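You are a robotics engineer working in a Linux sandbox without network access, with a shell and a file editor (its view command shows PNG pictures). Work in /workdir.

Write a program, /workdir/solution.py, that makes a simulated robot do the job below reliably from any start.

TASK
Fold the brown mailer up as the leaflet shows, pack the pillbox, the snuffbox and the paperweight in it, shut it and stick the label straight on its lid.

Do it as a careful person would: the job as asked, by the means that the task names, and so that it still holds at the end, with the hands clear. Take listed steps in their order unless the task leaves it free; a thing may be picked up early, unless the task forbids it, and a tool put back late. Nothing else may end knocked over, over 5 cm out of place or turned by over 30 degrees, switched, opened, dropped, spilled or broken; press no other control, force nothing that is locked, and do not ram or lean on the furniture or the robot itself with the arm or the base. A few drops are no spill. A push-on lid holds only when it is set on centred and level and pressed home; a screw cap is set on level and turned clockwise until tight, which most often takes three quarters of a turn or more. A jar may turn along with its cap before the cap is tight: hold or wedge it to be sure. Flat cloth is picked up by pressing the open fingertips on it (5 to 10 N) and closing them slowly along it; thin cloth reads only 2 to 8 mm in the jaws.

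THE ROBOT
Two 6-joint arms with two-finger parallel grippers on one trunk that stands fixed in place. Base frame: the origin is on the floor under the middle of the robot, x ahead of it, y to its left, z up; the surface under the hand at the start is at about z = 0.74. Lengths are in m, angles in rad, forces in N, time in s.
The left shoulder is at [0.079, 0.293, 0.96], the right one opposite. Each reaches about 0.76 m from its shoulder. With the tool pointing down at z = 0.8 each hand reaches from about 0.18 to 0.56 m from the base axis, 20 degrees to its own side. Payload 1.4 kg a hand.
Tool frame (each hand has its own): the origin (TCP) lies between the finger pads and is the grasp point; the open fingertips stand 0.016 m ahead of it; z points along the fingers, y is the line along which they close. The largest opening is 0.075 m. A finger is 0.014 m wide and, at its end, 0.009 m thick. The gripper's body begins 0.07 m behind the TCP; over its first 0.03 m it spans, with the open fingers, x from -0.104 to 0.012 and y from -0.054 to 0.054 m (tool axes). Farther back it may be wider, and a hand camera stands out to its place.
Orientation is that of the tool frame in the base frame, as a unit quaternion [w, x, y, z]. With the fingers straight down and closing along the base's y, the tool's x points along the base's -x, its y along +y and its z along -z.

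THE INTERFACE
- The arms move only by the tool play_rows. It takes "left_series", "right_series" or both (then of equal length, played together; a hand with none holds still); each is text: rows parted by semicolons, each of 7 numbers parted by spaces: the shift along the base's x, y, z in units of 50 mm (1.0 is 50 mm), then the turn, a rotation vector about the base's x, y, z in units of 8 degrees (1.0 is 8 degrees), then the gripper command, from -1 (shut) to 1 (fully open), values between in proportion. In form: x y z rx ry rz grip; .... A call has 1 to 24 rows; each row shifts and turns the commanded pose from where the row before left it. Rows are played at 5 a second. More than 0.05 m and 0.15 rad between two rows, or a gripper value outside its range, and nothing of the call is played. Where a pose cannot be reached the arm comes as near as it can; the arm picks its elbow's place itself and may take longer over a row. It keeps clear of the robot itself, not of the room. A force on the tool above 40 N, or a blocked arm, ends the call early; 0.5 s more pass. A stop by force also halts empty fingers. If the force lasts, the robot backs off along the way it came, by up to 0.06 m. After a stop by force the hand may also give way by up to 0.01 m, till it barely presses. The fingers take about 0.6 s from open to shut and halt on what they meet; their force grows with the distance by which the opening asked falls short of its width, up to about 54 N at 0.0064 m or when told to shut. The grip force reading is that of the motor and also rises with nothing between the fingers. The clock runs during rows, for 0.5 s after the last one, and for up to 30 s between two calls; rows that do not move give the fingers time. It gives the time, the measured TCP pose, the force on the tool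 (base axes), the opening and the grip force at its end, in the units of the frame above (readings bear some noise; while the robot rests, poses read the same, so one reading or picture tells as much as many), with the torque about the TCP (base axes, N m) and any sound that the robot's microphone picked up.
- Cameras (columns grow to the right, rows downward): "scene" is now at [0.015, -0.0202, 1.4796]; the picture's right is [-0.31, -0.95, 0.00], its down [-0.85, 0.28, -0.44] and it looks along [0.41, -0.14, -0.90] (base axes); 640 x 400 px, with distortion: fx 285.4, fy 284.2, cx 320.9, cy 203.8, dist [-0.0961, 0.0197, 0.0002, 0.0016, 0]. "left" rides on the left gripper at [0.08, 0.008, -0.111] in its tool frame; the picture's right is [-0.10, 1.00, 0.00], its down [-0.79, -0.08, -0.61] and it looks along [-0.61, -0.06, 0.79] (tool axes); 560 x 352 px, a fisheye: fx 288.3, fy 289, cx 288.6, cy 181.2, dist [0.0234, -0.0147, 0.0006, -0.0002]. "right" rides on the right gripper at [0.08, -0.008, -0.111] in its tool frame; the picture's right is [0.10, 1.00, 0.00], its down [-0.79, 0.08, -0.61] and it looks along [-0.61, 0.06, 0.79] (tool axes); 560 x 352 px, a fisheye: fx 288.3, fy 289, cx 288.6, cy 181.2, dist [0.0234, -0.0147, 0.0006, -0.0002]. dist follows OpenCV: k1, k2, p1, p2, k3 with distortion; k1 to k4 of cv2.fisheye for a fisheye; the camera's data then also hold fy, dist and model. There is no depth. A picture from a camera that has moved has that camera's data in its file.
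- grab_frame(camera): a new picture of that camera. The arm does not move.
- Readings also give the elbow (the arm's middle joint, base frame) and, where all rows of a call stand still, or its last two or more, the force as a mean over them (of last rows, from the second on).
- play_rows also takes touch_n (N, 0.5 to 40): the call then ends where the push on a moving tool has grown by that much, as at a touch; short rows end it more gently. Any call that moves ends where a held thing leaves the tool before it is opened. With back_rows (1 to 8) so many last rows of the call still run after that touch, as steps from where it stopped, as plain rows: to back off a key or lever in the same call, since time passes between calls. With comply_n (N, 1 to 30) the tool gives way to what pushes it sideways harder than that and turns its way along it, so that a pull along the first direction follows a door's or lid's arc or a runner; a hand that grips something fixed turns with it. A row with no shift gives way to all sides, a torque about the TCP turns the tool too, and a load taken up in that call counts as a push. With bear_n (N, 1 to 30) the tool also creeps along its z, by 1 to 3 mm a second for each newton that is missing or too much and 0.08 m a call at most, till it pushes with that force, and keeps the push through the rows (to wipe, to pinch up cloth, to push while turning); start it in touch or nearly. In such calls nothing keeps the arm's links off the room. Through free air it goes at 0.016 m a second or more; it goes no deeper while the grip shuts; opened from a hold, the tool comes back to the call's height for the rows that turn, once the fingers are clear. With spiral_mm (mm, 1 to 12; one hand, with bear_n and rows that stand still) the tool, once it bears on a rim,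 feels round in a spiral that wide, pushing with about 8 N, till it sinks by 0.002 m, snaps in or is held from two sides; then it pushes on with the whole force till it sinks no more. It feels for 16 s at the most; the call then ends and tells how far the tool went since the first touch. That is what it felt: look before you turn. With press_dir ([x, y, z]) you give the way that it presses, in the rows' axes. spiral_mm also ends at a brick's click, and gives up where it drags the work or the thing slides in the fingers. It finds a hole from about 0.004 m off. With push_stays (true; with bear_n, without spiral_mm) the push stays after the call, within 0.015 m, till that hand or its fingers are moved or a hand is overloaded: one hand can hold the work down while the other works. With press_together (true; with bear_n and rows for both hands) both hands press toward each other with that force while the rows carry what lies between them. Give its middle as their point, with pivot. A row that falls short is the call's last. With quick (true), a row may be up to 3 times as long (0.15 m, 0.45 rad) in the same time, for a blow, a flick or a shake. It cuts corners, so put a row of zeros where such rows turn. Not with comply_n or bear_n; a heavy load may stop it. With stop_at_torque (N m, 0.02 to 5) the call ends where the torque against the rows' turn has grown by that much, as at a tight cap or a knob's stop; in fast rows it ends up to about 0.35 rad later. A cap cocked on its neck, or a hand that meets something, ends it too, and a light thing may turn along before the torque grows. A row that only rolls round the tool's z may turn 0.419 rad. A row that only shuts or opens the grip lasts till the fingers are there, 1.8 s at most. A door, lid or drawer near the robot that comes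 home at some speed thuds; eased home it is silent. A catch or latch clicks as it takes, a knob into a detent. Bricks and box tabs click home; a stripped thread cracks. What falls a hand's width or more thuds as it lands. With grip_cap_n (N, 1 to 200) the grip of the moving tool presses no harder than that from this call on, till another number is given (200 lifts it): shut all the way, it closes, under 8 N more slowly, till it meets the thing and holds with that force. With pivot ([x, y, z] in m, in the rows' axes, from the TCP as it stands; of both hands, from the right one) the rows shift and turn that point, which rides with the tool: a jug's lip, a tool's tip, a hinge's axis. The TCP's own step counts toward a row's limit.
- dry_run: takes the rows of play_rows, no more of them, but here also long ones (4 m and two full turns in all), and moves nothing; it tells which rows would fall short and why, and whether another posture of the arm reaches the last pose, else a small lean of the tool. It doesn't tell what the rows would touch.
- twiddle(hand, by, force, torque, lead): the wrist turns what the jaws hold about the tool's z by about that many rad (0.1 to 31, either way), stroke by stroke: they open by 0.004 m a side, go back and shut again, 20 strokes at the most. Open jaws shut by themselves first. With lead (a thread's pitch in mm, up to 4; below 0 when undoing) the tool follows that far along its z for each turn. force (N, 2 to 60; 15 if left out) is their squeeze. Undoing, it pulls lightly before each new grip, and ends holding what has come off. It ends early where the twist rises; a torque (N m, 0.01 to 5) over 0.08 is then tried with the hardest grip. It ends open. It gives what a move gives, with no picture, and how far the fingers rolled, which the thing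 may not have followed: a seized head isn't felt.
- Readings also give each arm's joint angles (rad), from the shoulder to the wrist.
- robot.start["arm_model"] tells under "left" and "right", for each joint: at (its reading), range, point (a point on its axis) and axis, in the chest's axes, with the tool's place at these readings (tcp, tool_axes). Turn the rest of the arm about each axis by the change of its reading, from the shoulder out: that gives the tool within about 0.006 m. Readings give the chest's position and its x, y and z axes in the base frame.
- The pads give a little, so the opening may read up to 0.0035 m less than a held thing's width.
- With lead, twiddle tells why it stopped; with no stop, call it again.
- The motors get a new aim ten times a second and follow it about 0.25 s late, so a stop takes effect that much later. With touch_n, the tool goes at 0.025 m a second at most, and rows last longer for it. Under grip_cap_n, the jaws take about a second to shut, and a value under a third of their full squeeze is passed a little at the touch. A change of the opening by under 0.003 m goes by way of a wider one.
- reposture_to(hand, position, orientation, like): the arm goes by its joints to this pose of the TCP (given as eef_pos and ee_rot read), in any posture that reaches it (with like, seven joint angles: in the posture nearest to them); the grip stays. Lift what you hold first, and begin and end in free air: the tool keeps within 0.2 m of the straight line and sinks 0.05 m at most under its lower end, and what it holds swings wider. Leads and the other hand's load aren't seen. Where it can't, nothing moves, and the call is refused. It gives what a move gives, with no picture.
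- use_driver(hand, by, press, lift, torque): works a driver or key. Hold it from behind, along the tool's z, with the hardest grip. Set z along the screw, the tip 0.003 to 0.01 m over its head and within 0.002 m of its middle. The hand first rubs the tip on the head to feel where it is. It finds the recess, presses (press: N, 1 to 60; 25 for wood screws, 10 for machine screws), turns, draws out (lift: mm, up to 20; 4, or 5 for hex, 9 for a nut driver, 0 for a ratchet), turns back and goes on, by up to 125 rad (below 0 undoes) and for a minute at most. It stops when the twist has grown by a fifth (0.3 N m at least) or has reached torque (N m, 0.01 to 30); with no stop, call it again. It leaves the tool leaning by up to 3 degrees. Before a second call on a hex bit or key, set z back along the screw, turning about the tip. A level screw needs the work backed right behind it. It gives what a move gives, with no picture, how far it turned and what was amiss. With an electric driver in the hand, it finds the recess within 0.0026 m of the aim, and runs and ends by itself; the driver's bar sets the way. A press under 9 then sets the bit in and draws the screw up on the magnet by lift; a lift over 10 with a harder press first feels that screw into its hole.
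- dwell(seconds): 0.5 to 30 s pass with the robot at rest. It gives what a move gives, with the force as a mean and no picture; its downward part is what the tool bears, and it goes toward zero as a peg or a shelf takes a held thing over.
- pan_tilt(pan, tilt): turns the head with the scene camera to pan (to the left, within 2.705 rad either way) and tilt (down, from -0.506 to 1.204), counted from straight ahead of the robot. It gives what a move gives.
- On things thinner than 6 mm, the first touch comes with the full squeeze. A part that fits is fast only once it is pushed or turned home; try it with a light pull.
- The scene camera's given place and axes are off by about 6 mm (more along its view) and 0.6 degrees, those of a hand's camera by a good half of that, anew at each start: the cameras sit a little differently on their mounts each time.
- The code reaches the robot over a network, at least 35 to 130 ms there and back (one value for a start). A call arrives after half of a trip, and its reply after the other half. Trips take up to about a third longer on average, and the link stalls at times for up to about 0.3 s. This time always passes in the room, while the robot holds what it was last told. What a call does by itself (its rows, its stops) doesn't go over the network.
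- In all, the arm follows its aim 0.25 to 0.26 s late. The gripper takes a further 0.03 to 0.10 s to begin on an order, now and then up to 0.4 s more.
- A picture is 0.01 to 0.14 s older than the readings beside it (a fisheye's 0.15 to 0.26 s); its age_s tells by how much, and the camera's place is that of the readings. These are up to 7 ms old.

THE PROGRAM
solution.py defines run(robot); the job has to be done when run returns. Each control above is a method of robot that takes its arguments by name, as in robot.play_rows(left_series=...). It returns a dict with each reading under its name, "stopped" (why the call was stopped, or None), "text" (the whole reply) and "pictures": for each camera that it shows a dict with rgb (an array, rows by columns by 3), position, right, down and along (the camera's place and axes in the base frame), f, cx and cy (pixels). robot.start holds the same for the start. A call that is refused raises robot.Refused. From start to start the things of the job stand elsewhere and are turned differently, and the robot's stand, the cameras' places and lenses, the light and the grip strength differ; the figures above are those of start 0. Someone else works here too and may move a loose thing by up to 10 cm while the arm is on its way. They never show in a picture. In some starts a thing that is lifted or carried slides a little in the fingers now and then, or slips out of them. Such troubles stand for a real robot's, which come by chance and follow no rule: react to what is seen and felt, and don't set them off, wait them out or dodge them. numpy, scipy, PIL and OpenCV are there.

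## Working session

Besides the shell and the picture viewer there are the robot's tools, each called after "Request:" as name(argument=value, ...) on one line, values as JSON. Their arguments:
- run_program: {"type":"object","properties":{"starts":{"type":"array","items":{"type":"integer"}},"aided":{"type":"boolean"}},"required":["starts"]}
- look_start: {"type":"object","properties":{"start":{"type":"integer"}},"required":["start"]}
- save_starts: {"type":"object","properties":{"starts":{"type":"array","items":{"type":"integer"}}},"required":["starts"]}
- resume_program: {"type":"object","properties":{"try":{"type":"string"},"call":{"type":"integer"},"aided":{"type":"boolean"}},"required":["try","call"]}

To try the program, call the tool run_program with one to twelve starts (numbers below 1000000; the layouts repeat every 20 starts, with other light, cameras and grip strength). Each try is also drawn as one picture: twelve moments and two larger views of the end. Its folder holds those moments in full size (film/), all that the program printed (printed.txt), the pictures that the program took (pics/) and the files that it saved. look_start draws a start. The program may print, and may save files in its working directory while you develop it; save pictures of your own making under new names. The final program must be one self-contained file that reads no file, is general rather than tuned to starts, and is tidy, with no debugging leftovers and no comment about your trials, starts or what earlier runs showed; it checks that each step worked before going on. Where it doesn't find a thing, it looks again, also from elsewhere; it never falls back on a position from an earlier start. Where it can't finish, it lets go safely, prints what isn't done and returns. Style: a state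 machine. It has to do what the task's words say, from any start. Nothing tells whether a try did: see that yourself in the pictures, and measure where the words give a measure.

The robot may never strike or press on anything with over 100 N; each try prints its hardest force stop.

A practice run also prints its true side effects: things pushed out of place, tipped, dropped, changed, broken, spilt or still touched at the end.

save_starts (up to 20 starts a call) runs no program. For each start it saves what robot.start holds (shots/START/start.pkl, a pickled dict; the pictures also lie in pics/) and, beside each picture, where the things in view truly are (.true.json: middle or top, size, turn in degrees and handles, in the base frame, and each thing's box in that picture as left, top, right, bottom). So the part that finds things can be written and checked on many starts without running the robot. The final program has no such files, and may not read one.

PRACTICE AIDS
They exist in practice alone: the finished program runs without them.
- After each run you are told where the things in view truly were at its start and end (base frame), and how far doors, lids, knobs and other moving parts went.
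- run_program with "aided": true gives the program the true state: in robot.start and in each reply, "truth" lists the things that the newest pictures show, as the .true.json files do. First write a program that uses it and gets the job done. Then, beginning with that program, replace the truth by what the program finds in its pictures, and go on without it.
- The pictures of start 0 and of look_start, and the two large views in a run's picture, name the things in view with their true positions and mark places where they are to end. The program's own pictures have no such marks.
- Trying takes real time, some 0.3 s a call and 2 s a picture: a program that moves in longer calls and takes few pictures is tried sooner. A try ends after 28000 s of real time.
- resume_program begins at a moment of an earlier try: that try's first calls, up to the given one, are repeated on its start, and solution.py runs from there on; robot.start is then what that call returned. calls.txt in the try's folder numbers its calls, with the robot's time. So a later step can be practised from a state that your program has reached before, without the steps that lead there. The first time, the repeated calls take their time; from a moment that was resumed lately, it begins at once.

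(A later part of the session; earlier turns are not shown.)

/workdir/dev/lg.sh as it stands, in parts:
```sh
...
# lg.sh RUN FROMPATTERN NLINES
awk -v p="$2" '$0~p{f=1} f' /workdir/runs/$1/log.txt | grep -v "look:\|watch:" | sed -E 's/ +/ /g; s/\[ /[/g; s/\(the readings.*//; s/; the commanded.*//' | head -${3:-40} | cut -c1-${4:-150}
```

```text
truly, parts that move: brown mailer right back ear turns from 90 (shut) to 0 (open) degrees: 0 at the start, -52.3 to 154.7 on the way, 89.5 at the end; brown mailer back wall turns from 90 (shut) to 0 (open) degrees: -0 at the start, -0 to 152.9 on the way, 91.4 at the end; brown mailer right lid wing turns from 90 (shut) to 0 (open) degrees: 0 at the start, -0.4 to 142.2 on the way, 88.9 at the end; brown mailer lid turns from 90 (shut) to 0 (open) degrees: -0 at the start, -1.8 to 91.3 on the way, 91.3 at the end; brown mailer right outer wall turns from 90 (shut) to 0 (open) degrees: -0 at the start, -0 to 90.5 on the way, 89.5 at the end; brown mailer right wall top turns from 90 (shut) to 0 (open) degrees: -0 at the start, -0.5 to 99.4 on the way, 83.9 at the end; brown mailer right inner wall turns from 90 (shut) to 0 (open) degrees: 0 at the start, 0 to 111.1 on the way, 95.3 at the end; brown mailer tuck flap turns from 90 (shut) to 0 (open) degrees: -0 at the start, -19 to 137.2 on the way, 88.2 at the end
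FAILURE shut_lid could not shut the lid
end t=1094 cpu=110 F=86 B=91 lid=91 tuck=88 Lw=89 Rw=89 | (393.1 0.1 1.2)

start 86: the program ran to its end; ended at 1058 s after 475 calls; force stops 0; side effects: none; picture: runs/091_start86/film.png
truly, at the start (base frame, m): brown mailer middle [0.295, -0.026, 0.741], turned -86.0 degrees; pillbox middle [0.462, 0.172, 0.751], turned 75.0 degrees; brown mailer inside top [0.299, -0.026, 0.743], turned -86.0 degrees; snuffbox middle [0.511, 0.357, 0.751], turned -85.0 degrees; paperweight middle [0.416, 0.352, 0.751], turned -119.0 degrees; label middle [0.375, -0.325, 0.815], turned -112.0 degrees; brown mailer right outer wall middle [0.304, -0.152, 0.741], turned to -0.0 degrees (shut 90.0, open 0.0); brown mailer back wall middle [0.374, -0.021, 0.741], turned to -0.0 degrees (shut 90.0, open 0.0); brown mailer right back ear middle [0.381, -0.138, 0.741], turned to 0.0 degrees (shut 90.0, open 0.0); brown mailer right wall top middle [0.306, -0.183, 0.741], turned to -0.0 degrees (shut 90.0, open 0.0); brown mailer front wall middle [0.217, -0.031, 0.741], turned to 0.0 degrees (shut 90.0, open 0.0); brown mailer right front ear middle [0.226, -0.148, 0.741], turned to -0.0 degrees (shut 90.0, open 0.0); brown mailer right inner wall middle [0.308, -0.212, 0.741], turned to 0.0 degrees (shut 90.0, open 0.0); brown mailer right lid wing middle [0.459, -0.122, 0.741], turned to 0.0 degrees (shut 90.0, open 0.0); brown mailer lid middle [0.452, -0.016, 0.741], turned to -0.0 degrees (shut 90.0, open 0.0); brown mailer left inner wall middle [0.283, 0.16, 0.741], turned to -0.0 degrees (shut 90.0, open 0.0)
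truly, at the end (base frame, m): label middle [0.375, -0.325, 0.815], turned -112.0 degrees; brown mailer left wall top middle [0.38, 0.085, 0.797], turned to 81.4 degrees (shut 90.0, open 0.0); brown mailer right wall top middle [0.374, -0.106, 0.797], turned to 81.9 degrees (shut 90.0, open 0.0); brown mailer left front ear middle [0.349, 0.085, 0.769], turned to 89.4 degrees (shut 90.0, open 0.0); brown mailer left lid wing middle [0.38, 0.077, 0.774], turned to 88.9 degrees (shut 90.0, open 0.0); brown mailer left outer wall middle [0.38, 0.088, 0.769], turned to 89.5 degrees (shut 90.0, open 0.0); brown mailer right lid wing middle [0.375, -0.098, 0.774], turned to 88.9 degrees (shut 90.0, open 0.0); brown mailer left inner wall middle [0.38, 0.081, 0.771], turned to 97.8 degrees (shut 90.0, open 0.0); brown mailer right outer wall middle [0.374, -0.109, 0.769], turned to 89.5 degrees (shut 90.0, open 0.0); brown mailer right inner wall middle [0.374, -0.102, 0.771], turned to 97.3 degrees (shut 90.0, open 0.0); brown mailer lid middle [0.377, -0.011, 0.794], turned to 91.3 degrees (shut 90.0, open 0.0); brown mailer front wall middle [0.324, -0.009, 0.769], turned to 85.9 degrees (shut 90.0, open 0.0); brown mailer tuck flap middle [0.328, -0.009, 0.768], turned to 88.2 degrees (shut 90.0, open 0.0); label feeder middle [0.417, -0.342, 0.777], turned -112.0 degrees; brown mailer back wall middle [0.428, -0.012, 0.769], turned to 91.4 degrees (shut 90.0, open 0.0); leaflet middle [0.707, 0.1, 0.873], turned -80.0 degrees
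truly, parts that move: brown mailer right outer wall turns from 90 (shut) to 0 (open) degrees: -0 at the start, -0 to 90.5 on the way, 89.5 at the end; brown mailer back wall turns from 90 (shut) to 0 (open) degrees: -0 at the start, -0 to 152.5 on the way, 91.4 at the end; brown mailer right back ear turns from 90 (shut) to 0 (open) degrees: 0 at the start, -51.4 to 151 on the way, 89.4 at the end; brown mailer right wall top turns from 90 (shut) to 0 (open) degrees: -0 at the start, -0.5 to 99.3 on the way, 81.9 at the end; brown mailer front wall turns from 90 (shut) to 0 (open) degrees: 0 at the start, 0 to 147.6 on the way, 85.9 at the end; brown mailer right front ear turns from 90 (shut) to 0 (open) degrees: -0 at the start, -26.1 to 152.7 on the way, 89.4 at the end; brown mailer right inner wall turns from 90 (shut) to 0 (open) degrees: 0 at the start, 0 to 110.5 on the way, 97.3 at the end; brown mailer right lid wing turns from 90 (shut) to 0 (open) degrees: 0 at the start, -0.1 to 144.3 on the way, 88.9 at the end
FAILURE shut_lid could not shut the lid
end t=1057 cpu=105 F=86 B=91 lid=91 tuck=88 Lw=89 Rw=89 | (377.1 -10.5 -1.8)

start 87: the program ran to its end; ended at 996 s after 489 calls; force stops 0; side effects: none; picture: runs/091_start87/film.png
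truly, at the start (base frame, m): brown mailer middle [0.3, -0.03, 0.741], turned -94.0 degrees; pillbox middle [0.383, 0.213, 0.751], turned -12.0 degrees; brown mailer inside top [0.304, -0.03, 0.743], turned -94.0 degrees; snuffbox middle [0.431, 0.354, 0.751], turned -105.0 degrees; paperweight middle [0.268, 0.238, 0.751], turned 43.0 degrees; label middle [0.389, -0.351, 0.815], turned -97.0 degrees; brown mailer left inner wall middle [0.313, 0.157, 0.741], turned to -0.0 degrees (shut 90.0, open 0.0); brown mailer left wall top middle [0.311, 0.127, 0.741], turned to -0.0 degrees (shut 90.0, open 0.0); brown mailer left outer wall middle [0.309, 0.096, 0.741], turned to -0.0 degrees (shut 90.0, open 0.0); brown mailer left back ear middle [0.386, 0.082, 0.741], turned to 0.0 degrees (shut 90.0, open 0.0); brown mailer left front ear middle [0.231, 0.093, 0.741], turned to -0.0 degrees (shut 90.0, open 0.0); brown mailer right outer wall middle [0.29, -0.155, 0.741], turned to -0.0 degrees (shut 90.0, open 0.0); brown mailer right front ear middle [0.214, -0.141, 0.741], turned to -0.0 degrees (shut 90.0, open 0.0); brown mailer front wall middle [0.221, -0.024, 0.741], turned to 0.0 degrees (shut 90.0, open 0.0); brown mailer left lid wing middle [0.464, 0.065, 0.741], turned to 0.0 degrees (shut 90.0, open 0.0); brown mailer right wall top middle [0.288, -0.186, 0.741], turned to -0.0 degrees (shut 90.0, open 0.0)
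truly, at the end (base frame, m): brown mailer middle [0.374, -0.007, 0.741], turned -97.0 degrees; brown mailer inside top [0.378, -0.007, 0.743], turned -97.0 degrees; snuffbox middle [0.36, -0.002, 0.754], turned -99.0 degrees; label middle [0.389, -0.351, 0.815], turned -97.0 degrees; brown mailer left lid wing middle [0.382, 0.081, 0.808], turned to 87.9 degrees (shut 90.0, open 0.0); brown mailer right lid wing middle [0.359, -0.093, 0.808], turned to 87.9 degrees (shut 90.0, open 0.0); brown mailer left wall top middle [0.386, 0.088, 0.797], turned to 84.8 degrees (shut 90.0, open 0.0); brown mailer right wall top middle [0.361, -0.101, 0.797], turned to 81.5 degrees (shut 90.0, open 0.0); brown mailer tuck flap middle [0.317, 0.001, 0.85], turned to 36.0 degrees (shut 90.0, open 0.0); brown mailer left outer wall middle [0.387, 0.091, 0.769], turned to 89.5 degrees (shut 90.0, open 0.0); brown mailer right outer wall middle [0.361, -0.104, 0.769], turned to 89.6 degrees (shut 90.0, open 0.0); brown mailer lid middle [0.382, -0.008, 0.824], turned to 55.1 degrees (shut 90.0, open 0.0); brown mailer front wall middle [0.323, 0.0, 0.769], turned to 91.4 degrees (shut 90.0, open 0.0); label feeder middle [0.434, -0.356, 0.777], turned -97.0 degrees
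truly, parts that move: brown mailer left inner wall turns from 90 (shut) to 0 (open) degrees: -0 at the start, -0 to 108.7 on the way, 94.4 at the end; brown mailer left wall top turns from 90 (shut) to 0 (open) degrees: -0 at the start, -0.9 to 98.8 on the way, 84.8 at the end; brown mailer left outer wall turns from 90 (shut) to 0 (open) degrees: -0 at the start, -0.1 to 90.6 on the way, 89.5 at the end; brown mailer left back ear turns from 90 (shut) to 0 (open) degrees: 0 at the start, -48.5 to 155.7 on the way, 89.5 at the end; brown mailer left front ear turns from 90 (shut) to 0 (open) degrees: -0 at the start, -23.3 to 155.7 on the way, 89.4 at the end; brown mailer right outer wall turns from 90 (shut) to 0 (open) degrees: -0 at the start, -0.2 to 90.5 on the way, 89.6 at the end; brown mailer right front ear turns from 90 (shut) to 0 (open) degrees: -0 at the start, -23.3 to 152.4 on the way, 89.4 at the end; brown mailer front wall turns from 90 (shut) to 0 (open) degrees: 0 at the start, 0 to 146.6 on the way, 91.4 at the end
FAILURE shut_lid could not go on: the left hand cannot reach 
end t=995 cpu=106 F=91 B=91 lid=55 tuck=36 Lw=88 Rw=88 | (373.8 -6.7 -7.6)

start 88: the program ran to its end; ended at 1117 s after 512 calls; force stops 0; side effects: none; picture: runs/091_start88/film.png
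truly, at the start (base frame, m): brown mailer middle [0.278, -0.121, 0.741], turned -88.0 degrees; pillbox middle [0.503, 0.223, 0.751], turned 82.0 degrees; brown mailer inside top [0.282, -0.121, 0.743], turned -88.0 degrees; snuffbox middle [0.347, 0.216, 0.751], turned 85.0 degrees; paperweight middle [0.428, 0.123, 0.751], turned 178.0 degrees; label middle [0.48, -0.33, 0.815], turned -111.0 degrees; brown mailer back wall middle [0.357, -0.119, 0.741], turned to -0.0 degrees (shut 90.0, open 0.0); brown mailer front wall middle [0.199, -0.123, 0.741], turned to -0.0 degrees (shut 90.0, open 0.0); brown mailer right back ear middle [0.359, -0.236, 0.741], turned to 0.0 degrees (shut 90.0, open 0.0); brown mailer right outer wall middle [0.282, -0.247, 0.741], turned to -0.0 degrees (shut 90.0, open 0.0); brown mailer lid middle [0.435, -0.117, 0.741], turned to -0.0 degrees (shut 90.0, open 0.0); brown mailer left back ear middle [0.353, -0.002, 0.741], turned to 0.0 degrees (shut 90.0, open 0.0); brown mailer left outer wall middle [0.275, 0.005, 0.741], turned to -0.0 degrees (shut 90.0, open 0.0); brown mailer right wall top middle [0.282, -0.278, 0.741], turned to 0.0 degrees (shut 90.0, open 0.0); brown mailer right front ear middle [0.204, -0.24, 0.741], turned to -0.0 degrees (shut 90.0, open 0.0); brown mailer right lid wing middle [0.438, -0.223, 0.741], turned to 0.0 degrees (shut 90.0, open 0.0)
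truly, at the end (base frame, m): brown mailer middle [0.375, 0.003, 0.741], turned -91.0 degrees; label middle [0.48, -0.33, 0.815], turned -111.0 degrees; brown mailer right wall top middle [0.374, -0.092, 0.797], turned to 81.6 degrees (shut 90.0, open 0.0); brown mailer left wall top middle [0.376, 0.099, 0.797], turned to 82.6 degrees (shut 90.0, open 0.0); brown mailer right lid wing middle [0.372, -0.084, 0.785], turned to 88.6 degrees (shut 90.0, open 0.0); brown mailer left lid wing middle [0.373, 0.091, 0.785], turned to 88.6 degrees (shut 90.0, open 0.0); brown mailer right outer wall middle [0.374, -0.095, 0.769], turned to 89.5 degrees (shut 90.0, open 0.0); brown mailer right inner wall middle [0.374, -0.088, 0.771], turned to 97.6 degrees (shut 90.0, open 0.0); brown mailer left outer wall middle [0.376, 0.102, 0.769], turned to 89.5 degrees (shut 90.0, open 0.0); brown mailer left inner wall middle [0.376, 0.095, 0.771], turned to 96.6 degrees (shut 90.0, open 0.0); brown mailer lid middle [0.376, 0.003, 0.805], turned to 79.2 degrees (shut 90.0, open 0.0); brown mailer tuck flap middle [0.327, 0.004, 0.789], turned to 98.4 degrees (shut 90.0, open 0.0); brown mailer front wall middle [0.323, 0.004, 0.769], turned to 88.9 degrees (shut 90.0, open 0.0); label feeder middle [0.523, -0.346, 0.777], turned -111.0 degrees
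truly, parts that move: brown mailer back wall turns from 90 (shut) to 0 (open) degrees: -0 at the start, -0 to 151.9 on the way, 91.4 at the end; brown mailer front wall turns from 90 (shut) to 0 (open) degrees: -0 at the start, -0 to 147.4 on the way, 88.9 at the end; brown mailer right back ear turns from 90 (shut) to 0 (open) degrees: 0 at the start, -48.4 to 148.9 on the way, 89.4 at the end; brown mailer right outer wall turns from 90 (shut) to 0 (open) degrees: -0 at the start, -0 to 90.5 on the way, 89.5 at the end; brown mailer lid turns from 90 (shut) to 0 (open) degrees: -0 at the start, -1.8 to 91.3 on the way, 79.2 at the end; brown mailer left back ear turns from 90 (shut) to 0 (open) degrees: 0 at the start, -49.3 to 154.8 on the way, 89.4 at the end; brown mailer left outer wall turns from 90 (shut) to 0 (open) degrees: -0 at the start, -0.1 to 90.5 on the way, 89.5 at the end; brown mailer right wall top turns from 90 (shut) to 0 (open) degrees: 0 at the start, -0.4 to 99.3 on the way, 81.6 at the end
FAILURE shut_lid could not shut the lid
end t=1116 cpu=105 F=89 B=91 lid=79 tuck=98 Lw=89 Rw=89 | (375.0 3.4 -0.6)

start 89: the program ran to its end; ended at 989 s after 499 calls; force stops 0; side effects: none; picture: runs/091_start89/film.png
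truly, at the start (base frame, m): brown mailer middle [0.344, 0.06, 0.741], turned -75.0 degrees; pillbox middle [0.632, 0.274, 0.751], turned 78.0 degrees; brown mailer inside top [0.348, 0.061, 0.743], turned -75.0 degrees; snuffbox middle [0.359, 0.376, 0.751], turned 16.0 degrees; paperweight middle [0.433, 0.281, 0.751], turned -127.0 degrees; label middle [0.403, -0.24, 0.815], turned -123.0 degrees; brown mailer right front ear middle [0.299, -0.073, 0.741], turned to -0.0 degrees (shut 90.0, open 0.0); brown mailer front wall middle [0.268, 0.04, 0.741], turned to 0.0 degrees (shut 90.0, open 0.0); brown mailer left inner wall middle [0.296, 0.241, 0.741], turned to -0.0 degrees (shut 90.0, open 0.0); brown mailer left back ear middle [0.389, 0.193, 0.741], turned to 0.0 degrees (shut 90.0, open 0.0); brown mailer left wall top middle [0.304, 0.212, 0.741], turned to -0.0 degrees (shut 90.0, open 0.0); brown mailer right outer wall middle [0.376, -0.062, 0.741], turned to -0.0 degrees (shut 90.0, open 0.0); brown mailer left outer wall middle [0.312, 0.182, 0.741], turned to -0.0 degrees (shut 90.0, open 0.0); brown mailer left lid wing middle [0.469, 0.203, 0.741], turned to 0.0 degrees (shut 90.0, open 0.0); brown mailer right wall top middle [0.384, -0.092, 0.741], turned to -0.0 degrees (shut 90.0, open 0.0); brown mailer right inner wall middle [0.392, -0.121, 0.741], turned to 0.0 degrees (shut 90.0, open 0.0)
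truly, at the end (base frame, m): brown mailer middle [0.409, 0.054, 0.741], turned -95.0 degrees; pillbox middle [0.405, -0.01, 0.754], turned 76.0 degrees; brown mailer inside top [0.413, 0.053, 0.743], turned -95.0 degrees; snuffbox middle [0.389, 0.055, 0.754], turned 83.0 degrees; paperweight middle [0.411, 0.118, 0.754], turned -122.0 degrees; label middle [0.403, -0.24, 0.815], turned -123.0 degrees; brown mailer right lid wing middle [0.398, -0.033, 0.808], turned to 87.9 degrees (shut 90.0, open 0.0); brown mailer left lid wing middle [0.414, 0.141, 0.808], turned to 87.9 degrees (shut 90.0, open 0.0); brown mailer right wall top middle [0.4, -0.041, 0.797], turned to 80.0 degrees (shut 90.0, open 0.0); brown mailer left wall top middle [0.418, 0.148, 0.797], turned to 81.3 degrees (shut 90.0, open 0.0); brown mailer tuck flap middle [0.352, 0.059, 0.852], turned to 31.9 degrees (shut 90.0, open 0.0); brown mailer right outer wall middle [0.4, -0.044, 0.769], turned to 89.6 degrees (shut 90.0, open 0.0); brown mailer left outer wall middle [0.418, 0.152, 0.769], turned to 89.6 degrees (shut 90.0, open 0.0); brown mailer lid middle [0.417, 0.053, 0.824], turned to 55.3 degrees (shut 90.0, open 0.0); brown mailer front wall middle [0.358, 0.058, 0.769], turned to 91.4 degrees (shut 90.0, open 0.0); label feeder middle [0.442, -0.264, 0.777], turned -123.0 degrees
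truly, parts that move: brown mailer right front ear turns from 90 (shut) to 0 (open) degrees: -0 at the start, -27.2 to 150 on the way, 89.4 at the end; brown mailer front wall turns from 90 (shut) to 0 (open) degrees: 0 at the start, 0 to 147.9 on the way, 91.4 at the end; brown mailer left inner wall turns from 90 (shut) to 0 (open) degrees: -0 at the start, -0 to 110.8 on the way, 97.9 at the end; brown mailer left back ear turns from 90 (shut) to 0 (open) degrees: 0 at the start, -40.8 to 158 on the way, 89.5 at the end; brown mailer left wall top turns from 90 (shut) to 0 (open) degrees: -0 at the start, -0.9 to 95.3 on the way, 81.3 at the end; brown mailer right outer wall turns from 90 (shut) to 0 (open) degrees: -0 at the start, -0.1 to 90.6 on the way, 89.6 at the end; brown mailer left outer wall turns from 90 (shut) to 0 (open) degrees: -0 at the start, -0.2 to 90.5 on the way, 89.6 at the end; brown mailer left lid wing turns from 90 (shut) to 0 (open) degrees: 0 at the start, -0.6 to 144.4 on the way, 87.9 at the end
FAILURE shut_lid could not go on: the left hand cannot reach 
end t=988 cpu=97 F=91 B=91 lid=55 tuck=32 Lw=88 Rw=88 | (408.9 53.8 -5.3)

start 90: the program ran to its end; ended at 1051 s after 491 calls; force stops 1, the hardest at 40 N; side effects: none; picture: runs/091_start90/film.png
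truly, at the start (base frame, m): brown mailer middle [0.324, -0.1, 0.741], turned -68.0 degrees; pillbox middle [0.289, 0.154, 0.751], turned 179.0 degrees; brown mailer inside top [0.327, -0.099, 0.743], turned -68.0 degrees; snuffbox middle [0.391, 0.14, 0.751], turned 11.0 degrees; paperweight middle [0.469, 0.112, 0.751], turned 85.0 degrees; label middle [0.309, -0.46, 0.815], turned -80.0 degrees; brown mailer right outer wall middle [0.37, -0.217, 0.741], turned to -0.0 degrees (shut 90.0, open 0.0); brown mailer right front ear middle [0.295, -0.238, 0.741], turned to -0.0 degrees (shut 90.0, open 0.0); brown mailer right wall top middle [0.382, -0.246, 0.741], turned to -0.0 degrees (shut 90.0, open 0.0); brown mailer right inner wall middle [0.393, -0.274, 0.741], turned to 0.0 degrees (shut 90.0, open 0.0); brown mailer right back ear middle [0.439, -0.18, 0.741], turned to 0.0 degrees (shut 90.0, open 0.0); brown mailer front wall middle [0.251, -0.129, 0.741], turned to 0.0 degrees (shut 90.0, open 0.0); brown mailer back wall middle [0.397, -0.071, 0.741], turned to -0.0 degrees (shut 90.0, open 0.0); brown mailer right lid wing middle [0.509, -0.141, 0.741], turned to 0.0 degrees (shut 90.0, open 0.0); brown mailer lid middle [0.469, -0.042, 0.741], turned to -0.0 degrees (shut 90.0, open 0.0); brown mailer left front ear middle [0.208, -0.02, 0.741], turned to -0.0 degrees (shut 90.0, open 0.0)
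truly, at the end (base frame, m): label middle [0.309, -0.46, 0.815], turned -80.0 degrees; brown mailer left wall top middle [0.402, 0.08, 0.797], turned to 79.6 degrees (shut 90.0, open 0.0); brown mailer right wall top middle [0.395, -0.11, 0.797], turned to 82.3 degrees (shut 90.0, open 0.0); brown mailer left lid wing middle [0.402, 0.072, 0.774], turned to 88.9 degrees (shut 90.0, open 0.0); brown mailer left outer wall middle [0.402, 0.084, 0.769], turned to 89.6 degrees (shut 90.0, open 0.0); brown mailer left inner wall middle [0.402, 0.077, 0.771], turned to 99.5 degrees (shut 90.0, open 0.0); brown mailer right lid wing middle [0.395, -0.102, 0.774], turned to 88.9 degrees (shut 90.0, open 0.0); brown mailer right outer wall middle [0.394, -0.113, 0.769], turned to 89.5 degrees (shut 90.0, open 0.0); brown mailer right inner wall middle [0.395, -0.106, 0.771], turned to 96.9 degrees (shut 90.0, open 0.0); brown mailer lid middle [0.399, -0.015, 0.794], turned to 91.3 degrees (shut 90.0, open 0.0); brown mailer front wall middle [0.345, -0.013, 0.769], turned to 86.5 degrees (shut 90.0, open 0.0); brown mailer tuck flap middle [0.349, -0.013, 0.768], turned to 88.2 degrees (shut 90.0, open 0.0); label feeder middle [0.353, -0.452, 0.777], turned -80.0 degrees; leaflet middle [0.742, -0.147, 0.873], turned -94.0 degrees
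truly, parts that move: brown mailer right outer wall turns from 90 (shut) to 0 (open) degrees: -0 at the start, -0.1 to 90.5 on the way, 89.5 at the end; brown mailer right front ear turns from 90 (shut) to 0 (open) degrees: -0 at the start, -26.7 to 153.3 on the way, 89.4 at the end; brown mailer right wall top turns from 90 (shut) to 0 (open) degrees: -0 at the start, -0.5 to 99.3 on the way, 82.3 at the end; brown mailer right inner wall turns from 90 (shut) to 0 (open) degrees: 0 at the start, -0.2 to 109.8 on the way, 96.9 at the end; brown mailer right back ear turns from 90 (shut) to 0 (open) degrees: 0 at the start, -52.8 to 152.2 on the way, 89.5 at the end; brown mailer front wall turns from 90 (shut) to 0 (open) degrees: 0 at the start, 0 to 147.7 on the way, 86.5 at the end; brown mailer back wall turns from 90 (shut) to 0 (open) degrees: -0 at the start, -0 to 153.1 on the way, 91.4 at the end; brown mailer right lid wing turns from 90 (shut) to 0 (open) degrees: 0 at the start, -0.6 to 144.5 on the way, 88.9 at the end
FAILURE shut_lid could not shut the lid
end t=1051 cpu=108 F=86 B=91 lid=91 tuck=88 Lw=89 Rw=89 | (398.3 -14.7 -2.2)

start 92: the program ran to its end; ended at 1204 s after 552 calls; force stops 0; side effects: none; picture: runs/091_start92/film.png
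truly, at the start (base frame, m): brown mailer middle [0.285, 0.063, 0.741], turned -117.0 degrees; pillbox middle [0.279, 0.43, 0.751], turned 85.0 degrees; brown mailer inside top [0.289, 0.061, 0.743], turned -117.0 degrees; snuffbox middle [0.295, 0.307, 0.751], turned -13.0 degrees; paperweight middle [0.383, 0.391, 0.751], turned -144.0 degrees; label middle [0.251, -0.25, 0.815], turned -125.0 degrees; label feeder middle [0.288, -0.276, 0.777], turned -125.0 degrees; brown mailer left front ear middle [0.27, 0.203, 0.741], turned to -0.0 degrees (shut 90.0, open 0.0); brown mailer left inner wall middle [0.37, 0.23, 0.741], turned to -0.0 degrees (shut 90.0, open 0.0); brown mailer left wall top middle [0.357, 0.203, 0.741], turned to -0.0 degrees (shut 90.0, open 0.0); brown mailer left outer wall middle [0.343, 0.175, 0.741], turned to -0.0 degrees (shut 90.0, open 0.0); brown mailer right lid wing middle [0.376, -0.103, 0.741], turned to 0.0 degrees (shut 90.0, open 0.0); brown mailer right inner wall middle [0.2, -0.103, 0.741], turned to 0.0 degrees (shut 90.0, open 0.0); brown mailer front wall middle [0.215, 0.099, 0.741], turned to 0.0 degrees (shut 90.0, open 0.0); brown mailer right back ear middle [0.301, -0.076, 0.741], turned to 0.0 degrees (shut 90.0, open 0.0); brown mailer left back ear middle [0.408, 0.132, 0.741], turned to 0.0 degrees (shut 90.0, open 0.0)
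truly, at the end (base frame, m): brown mailer middle [0.364, 0.044, 0.741], turned -93.0 degrees; label middle [0.251, -0.25, 0.815], turned -125.0 degrees; brown mailer right wall top middle [0.36, -0.051, 0.797], turned to 83.6 degrees (shut 90.0, open 0.0); brown mailer left wall top middle [0.369, 0.139, 0.797], turned to 88.4 degrees (shut 90.0, open 0.0); brown mailer right lid wing middle [0.357, -0.043, 0.786], turned to 88.5 degrees (shut 90.0, open 0.0); brown mailer left lid wing middle [0.365, 0.132, 0.786], turned to 88.5 degrees (shut 90.0, open 0.0); brown mailer right outer wall middle [0.36, -0.054, 0.769], turned to 89.5 degrees (shut 90.0, open 0.0); brown mailer right inner wall middle [0.36, -0.047, 0.771], turned to 95.6 degrees (shut 90.0, open 0.0); brown mailer left outer wall middle [0.369, 0.143, 0.769], turned to 89.5 degrees (shut 90.0, open 0.0); brown mailer left inner wall middle [0.369, 0.136, 0.77], turned to 90.8 degrees (shut 90.0, open 0.0); brown mailer lid middle [0.365, 0.044, 0.806], turned to 77.8 degrees (shut 90.0, open 0.0); brown mailer tuck flap middle [0.316, 0.047, 0.791], turned to 98.6 degrees (shut 90.0, open 0.0); label feeder middle [0.288, -0.276, 0.777], turned -125.0 degrees; brown mailer front wall middle [0.312, 0.047, 0.769], turned to 87.6 degrees (shut 90.0, open 0.0); leaflet middle [0.665, 0.005, 0.873], turned -92.0 degrees
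truly, parts that move: brown mailer left front ear turns from 90 (shut) to 0 (open) degrees: -0 at the start, -25.2 to 158.4 on the way, 89.4 at the end; brown mailer left inner wall turns from 90 (shut) to 0 (open) degrees: -0 at the start, -0 to 110.6 on the way, 90.8 at the end; brown mailer left wall top turns from 90 (shut) to 0 (open) degrees: -0 at the start, -0.7 to 99.2 on the way, 88.4 at the end; brown mailer left outer wall turns from 90 (shut) to 0 (open) degrees: -0 at the start, -0.1 to 90.6 on the way, 89.5 at the end; brown mailer right lid wing turns from 90 (shut) to 0 (open) degrees: 0 at the start, -0.3 to 144.1 on the way, 88.5 at the end; brown mailer right inner wall turns from 90 (shut) to 0 (open) degrees: 0 at the start, 0 to 109.5 on the way, 95.6 at the end; brown mailer front wall turns from 90 (shut) to 0 (open) degrees: 0 at the start, 0 to 147.3 on the way, 87.6 at the end; brown mailer right back ear turns from 90 (shut) to 0 (open) degrees: 0 at the start, -37.8 to 142.8 on the way, 89.4 at the end
FAILURE shut_lid could not shut the lid
end t=1203 cpu=118 F=88 B=91 lid=78 tuck=99 Lw=88 Rw=88 | (364.4 44.3 -2.7)
```

```bash
cd /workdir; for s in 80 84 87 89 88 92; do echo "#### $s"; grep -A22 -m1 "wedge_tuck" runs/091_start$s/log.txt | grep -v "fly:\|look:" | sed 's/Lw=.. Rw=.. //; s/; the commanded.*//' | head -15 | cut -c1-170; done
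```

```text
#### 80
  453 wedge_tuck:12  r[ 76   6 187] d[-2 -1  0] g53 | F=89 B=84 lid=1 tuck=46 | (402.0 2.4 -0.6)
  454 wedge_tuck:13  r[ 43   4 127] d[-17   1   4] g31 | F=89 B=85 lid=6 tuck=137 | (402.0 2.4 -0.6)
  455 close_lid:13  r[-18   8  81] d[ 7 -3 12] g32 | F=89 B=91 lid=54 tuck=138 | (398.0 -0.9 -1.2)
  456 close_lid:17  r[-25   8  67] d[ 0 -3  2] g32 | F=89 B=91 lid=68 tuck=136 | (397.0 -1.1 -1.2)
  457 close_lid:21  r[-39   7  57] d[-8 -2  0] g43 | F=89 B=91 lid=91 tuck=88 | (395.1 -1.4 -1.7)
  459 close_lid:26  r[-45   6 116] d[-2 -1  2] g43 | F=89 B=91 lid=91 tuck=88 | (395.1 -1.3 -1.7)
  SEEN q368 4.2s F=88 B=91 lid=83 tuck=87 (388.6 -4.2 -1.8) err(-7 -3 -0.1) lid 82/91
== shut_lid from call 452 t=937 real=1660: F=89 B=91 lid=91 tuck=88 LFe=89 LBe=90 Lw=89 Lo=90 Lt=82 Li=97 RFe=89 RBe=89 Rw=89 Ro=90 Rt=86 Ri=93 | (395.2 -1.4 -1.7)
  465 press_lid:6  r[-43  15  52] d[  6 -10   6] g0 | F=88 B=91 lid=91 tuck=88 | (395.2 -1.4 -1.7)
  467 press_lid:8  r[-35   7 116] d[-3 -2  2] g0 | F=88 B=91 lid=91 tuck=88 | (395.0 -1.2 -1.8)
  SEEN q369 3.7s F=88 B=91 lid=83 tuck=87 (387.9 -4.8 -2.0) err(-7 -4 -0.1) lid 82/91
== shut_lid from call 464 t=970 real=1709: F=88 B=91 lid=91 tuck=88 LFe=89 LBe=90 Lw=89 Lo=90 Lt=82 Li=97 RFe=89 RBe=89 Rw=89 Ro=90 Rt=86 Ri=93 | (395.0 -1.2 -1.8)
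  473 press_lid:6  r[-43  15  52] d[  5 -10   6] g0 | F=88 B=91 lid=91 tuck=88 | (395.1 -1.4 -1.8)
  475 press_lid:8  r[-36   5 117] d[-2  0  2] g0 | F=88 B=91 lid=91 tuck=88 | (395.4 -0.7 -1.8)
  SEEN q370 3.9s F=88 B=91 lid=83 tuck=87 (387.9 -4.5 -2.0) err(-7 -4 -0.2) lid 82/91
#### 84
  448 wedge_tuck:12  r[ 69   5 187] d[ 0  0 -1] g53 | F=89 B=86 lid=1 tuck=46 | (395.7 -8.6 -0.4)
  449 wedge_tuck:13  r[ 39   6 127] d[-14  -1   4] g32 | F=89 B=86 lid=5 tuck=137 | (395.7 -8.6 -0.4)
  450 close_lid:13  r[-18   9  83] d[ 7 -4 11] g32 | F=89 B=91 lid=53 tuck=137 | (394.0 -10.1 -0.5)
  451 close_lid:17  r[-25   9  68] d[ 0 -4  1] g31 | F=89 B=91 lid=67 tuck=135 | (394.0 -10.1 -0.5)
  452 close_lid:21  r[-43  11  58] d[-5 -6 -1] g43 | F=89 B=91 lid=91 tuck=89 | (391.7 -10.4 -0.9)
  454 close_lid:26  r[-45   6 119] d[-2 -1 -2] g43 | F=89 B=91 lid=91 tuck=88 | (391.8 -10.2 -1.0)
  SEEN q352 3.9s F=88 B=91 lid=84 tuck=86 (392.8 -7.1 -1.8) err(1 3 -0.7) lid 84/91
== shut_lid from call 447 t=940 real=1630: F=89 B=91 lid=91 tuck=88 LFe=89 LBe=89 Lw=89 Lo=90 Lt=84 Li=95 RFe=89 RBe=89 Rw=89 Ro=90 Rt=82 Ri=97 | (391.7 -10.4 -1.0)
  460 press_lid:6  r[-46  14  56] d[ 8 -9  3] g0 | F=89 B=91 lid=90 tuck=88 | (391.6 -10.4 -0.9)
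  462 press_lid:8  r[-39   7 118] d[ 1 -2  0] g0 | F=88 B=91 lid=90 tuck=88 | (391.9 -10.3 -1.1)
  SEEN q353 2.5s F=88 B=90 lid=87 tuck=86 (392.4 -6.9 -1.8) err(1 3 -0.6) 
== shut_lid from call 459 t=974 real=1680: F=88 B=91 lid=90 tuck=89 LFe=89 LBe=89 Lw=89 Lo=90 Lt=84 Li=95 RFe=89 RBe=89 Rw=89 Ro=90 Rt=82 Ri=97 | (391.9 -10.3 -1.1)
  468 slide_box:15  l[  1 111 102] d[-1  4  1] g0 r[ -3 114 105] d[ 3  1 -2] g0 | F=88 B=91 lid=90 tuck=89 | (391.9 -10.3 -1.1)
  470 slide_box:16  l[-40 107  92] d[-1  2  1] g0 r[85 97 94] d[ 1 -3 -1] g0 | F=88 B=91 lid=90 tuck=90 | (416.0 -5.6 31.0)
  SEEN q332 0.6s F=88 B=91 lid=88 tuck=85 (417.5 -2.6 30.5) err(2 3 -0.5) 
#### 87
  428 wedge_tuck:12  r[ 63   4 188] d[-2  1 -2] g53 | F=88 B=83 lid=10 tuck=42 | (390.2 -2.8 2.7)
  429 wedge_tuck:13  r[  9   0 133] d[ 5  5 -7] g32 | F=88 B=83 lid=50 tuck=48 | (390.2 -2.8 2.6)
  430 wedge_tuck:18  r[ 14   5 128] d[ 0  0 -2] g25 | F=88 B=83 lid=54 tuck=46 | (402.1 -6.1 6.2)
  431 close_lid:13  r[-40  18  77] d[ 24 -13  26] g25 | F=88 B=91 lid=76 tuck=45 | (403.2 -6.1 6.5)
  432 close_lid:17  r[-39  16  57] d[ 10 -11  17] g25 | F=90 B=91 lid=85 tuck=56 | (409.1 -3.3 7.3)
  433 close_lid:21  r[-49  15  63] d[  2 -10  -6] g43 | F=91 B=91 lid=87 tuck=28 | (413.4 -1.6 8.6)
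  435 close_lid:26  r[-46   9 116] d[-1 -4  1] g43 | F=91 B=91 lid=57 tuck=34 | (414.7 -0.1 8.2)
  SEEN q329 3.9s F=88 B=91 lid=57 tuck=30 (417.1 3.2 7.6) err(2 3 -0.5) 
== shut_lid from call 427 t=913 real=1654: F=91 B=91 lid=57 tuck=34 LFe=89 LBe=90 Lw=88 Lo=90 Lt=85 Li=94 RFe=89 RBe=90 Rw=88 Ro=90 Rt=82 Ri=98 | (414.8 -0.1 8.1)
  441 hold_down:6  l[62 10  6] d[-1  0 -2] g0 | F=91 B=91 lid=55 tuck=34 | (412.2 -0.3 7.8)
  442 wedge_tuck:12  r[-33   6 126] d[ 0 -1  1] g54 | F=91 B=91 lid=55 tuck=34 | (412.2 -0.3 7.8)
  443 wedge_tuck:13  r[ 28  11 136] d[-49  -6 -45] g32 | F=91 B=91 lid=54 tuck=44 | (411.2 -0.8 8.7)
   MOVED brown mailer 26 mm [0.386, -0.01, 0.741] -92.0 0 call 444
   MOVED pillbox 37 mm [0.386, -0.074, 0.754] 3.0 0 call 444
   MOVED snuffbox 23 mm [0.37, -0.007, 0.754] -94.0 0 call 444
#### 89
  439 wedge_tuck:12  r[ 56   6 185] d[ 1 -1  0] g54 | F=89 B=82 lid=14 tuck=38 | (394.1 44.8 1.3)
   MOVED brown mailer 33 mm [0.427, 0.048, 0.741] -81.0 0 call 440
   MOVED pillbox 40 mm [0.441, -0.013, 0.754] 91.0 0 call 440
   MOVED snuffbox 32 mm [0.411, 0.044, 0.754] 98.0 0 call 440
   MOVED paperweight 24 mm [0.414, 0.109, 0.754] -107.0 0 call 440
  440 wedge_tuck:13  r[ 21   9 119] d[-11  -4   6] g31 | F=89 B=82 lid=62 tuck=44 | (427.2 48.2 9.0)
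  441 close_lid:13  r[-29  21  62] d[ 20 -16  30] g31 | F=89 B=91 lid=81 tuck=40 | (428.8 48.2 9.0)
  442 close_lid:17  r[-32  20  44] d[ 12 -15  23] g31 | F=90 B=91 lid=85 tuck=50 | (430.4 49.1 9.0)
  443 close_lid:21  r[-56  22  42] d[  9 -17  16] g43 | F=92 B=91 lid=86 tuck=51 | (434.7 50.8 10.4) t3
  445 close_lid:26  r[-48   7 116] d[ 0 -2  1] g43 | F=91 B=91 lid=55 tuck=38 | (445.3 59.0 9.9)
  SEEN q353 3.8s F=88 B=91 lid=55 tuck=33 (441.5 46.9 8.9) err(-4 -12 -1.0) 
== shut_lid from call 438 t=907 real=1596: F=91 B=91 lid=55 tuck=38 LFe=89 LBe=90 Lw=88 Lo=90 Lt=81 Li=98 RFe=89 RBe=90 Rw=88 Ro=90 Rt=80 Ri=99 | (445.2 59.0 9.9)
LET GO down
    rows = rig.swing(side.hand, side.pose(point + height * EZ, att), gap * MM)
  File "solution.py", line 477, in swing
#### 88
  452 wedge_tuck:12  r[ 72   5 188] d[ 1  0 -1] g52 | F=89 B=84 lid=1 tuck=46 | (403.0 1.7 0.0)
  453 wedge_tuck:13  r[ 42   5 126] d[-16   0   5] g32 | F=89 B=85 lid=5 tuck=138 | (403.0 1.8 -0.0)
  454 close_lid:13  r[-15   7  84] d[ 5 -2  9] g32 | F=89 B=91 lid=43 tuck=142 | (391.0 -0.7 -0.0)
  455 close_lid:17  r[-19   6  74] d[-5 -1 -5] g32 | F=89 B=91 lid=54 tuck=143 | (391.0 -0.7 -0.0)
  456 close_lid:20  r[-21   6  71] d[-3 -1 -3] g32 | F=89 B=91 lid=55 tuck=142 | (391.0 -0.7 -0.0)
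  457 close_lid:21  r[-21  -3  81] d[-27   8 -24] g44 | F=89 B=91 lid=56 tuck=128 | (397.8 8.4 0.8)
   [call 459] stopped in row 6 (right hand): the held thing left the tool
  462 close_lid:26  r[-43   3 121] d[-5  2 -3] g43 | F=89 B=91 lid=39 tuck=86 | (381.2 2.1 -1.4)
  462 close_lid:26  r[-43   3 121] d[-5  2 -3] g43 | F=89 B=91 lid=39 tuck=86 | (381.2 2.1 -1.4)
  SEEN q347 4.1s F=90 B=91 lid=32 tuck=83 (372.3 -3.1 -1.9) err(-8 -4 -0.2) 
== shut_lid from call 451 t=948 real=1648: F=89 B=91 lid=31 tuck=85 LFe=89 LBe=89 Lw=87 Lo=90 Lt=82 Li=97 RFe=89 RBe=89 Rw=85 Ro=90 Rt=81 Ri=98 | (380.4 1.1 -1.7)
  468 hold_down:6  l[61 10  4] d[-1  0  1] g0 | F=89 B=91 lid=31 tuck=85 | (380.0 1.1 -1.8)
  469 wedge_tuck:12  r[ -5   4 145] d[1 1 0] g49 | F=89 B=91 lid=31 tuck=85 | (380.0 1.0 -1.9)
  470 wedge_tuck:13  r[ 19   8 118] d[-20  -3  -2] g31 | F=89 B=85 lid=29 tuck=140 | (379.0 0.6 -1.3)
  471 close_lid:13  r[-25  11  72] d[15 -6 20] g32 | F=89 B=91 lid=66 tuck=133 | (379.0 0.6 -1.3)
#### 92
  491 wedge_tuck:12  r[ 64   6 189] d[ 0 -1 -2] g54 | F=90 B=88 lid=1 tuck=44 | (381.9 31.4 0.6)
  492 wedge_tuck:13  r[ 37   6 134] d[-8 -1 -1] g31 | F=90 B=88 lid=6 tuck=127 | (381.9 31.4 0.6)
  493 wedge_tuck:18  r[ 39   8 129] d[-10  -3   4] g28 | F=90 B=89 lid=2 tuck=137 | (381.5 31.1 0.3)
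  494 close_lid:13  r[-16  11  90] d[ 4 -6  6] g31 | F=90 B=91 lid=39 tuck=144 | (366.0 30.1 -1.2)
  495 close_lid:17  r[-19  10  77] d[-6 -5 -6] g26 | F=90 B=91 lid=52 tuck=151 | (365.0 30.1 -1.2)
  496 close_lid:20  r[-23  12  70] d[-3 -7  0] g32 | F=89 B=91 lid=56 tuck=143 | (364.8 30.1 -1.3)
   MOVED brown mailer 23 mm [0.38, 0.048, 0.741] -90.0 0 call 497
   MOVED pillbox 24 mm [0.393, -0.021, 0.754] 143.0 0 call 497
   MOVED snuffbox 24 mm [0.367, 0.049, 0.754] -90.0 0 call 497
   MOVED paperweight 24 mm [0.392, 0.105, 0.754] -131.0 0 call 497
   [call 497] stopped in row 10 (right hand): the held thing left the tool
  500 close_lid:21  r[-26  -4  79] d[-21   9 -22] g45 | F=89 B=91 lid=60 tuck=121 | (374.0 46.8 -1.2)
  500 close_lid:21  r[-26  -4  79] d[-21   9 -22] g45 | F=89 B=91 lid=60 tuck=121 | (374.0 46.8 -1.2)
  502 close_lid:26  r[-41   4 119] d[-6  1 -2] g43 | F=89 B=91 lid=45 tuck=88 | (372.3 47.4 -2.0)
  SEEN q331 4.4s F=90 B=91 lid=35 tuck=87 (381.5 50.8 -1.7) err(10 4 0.4) 
```

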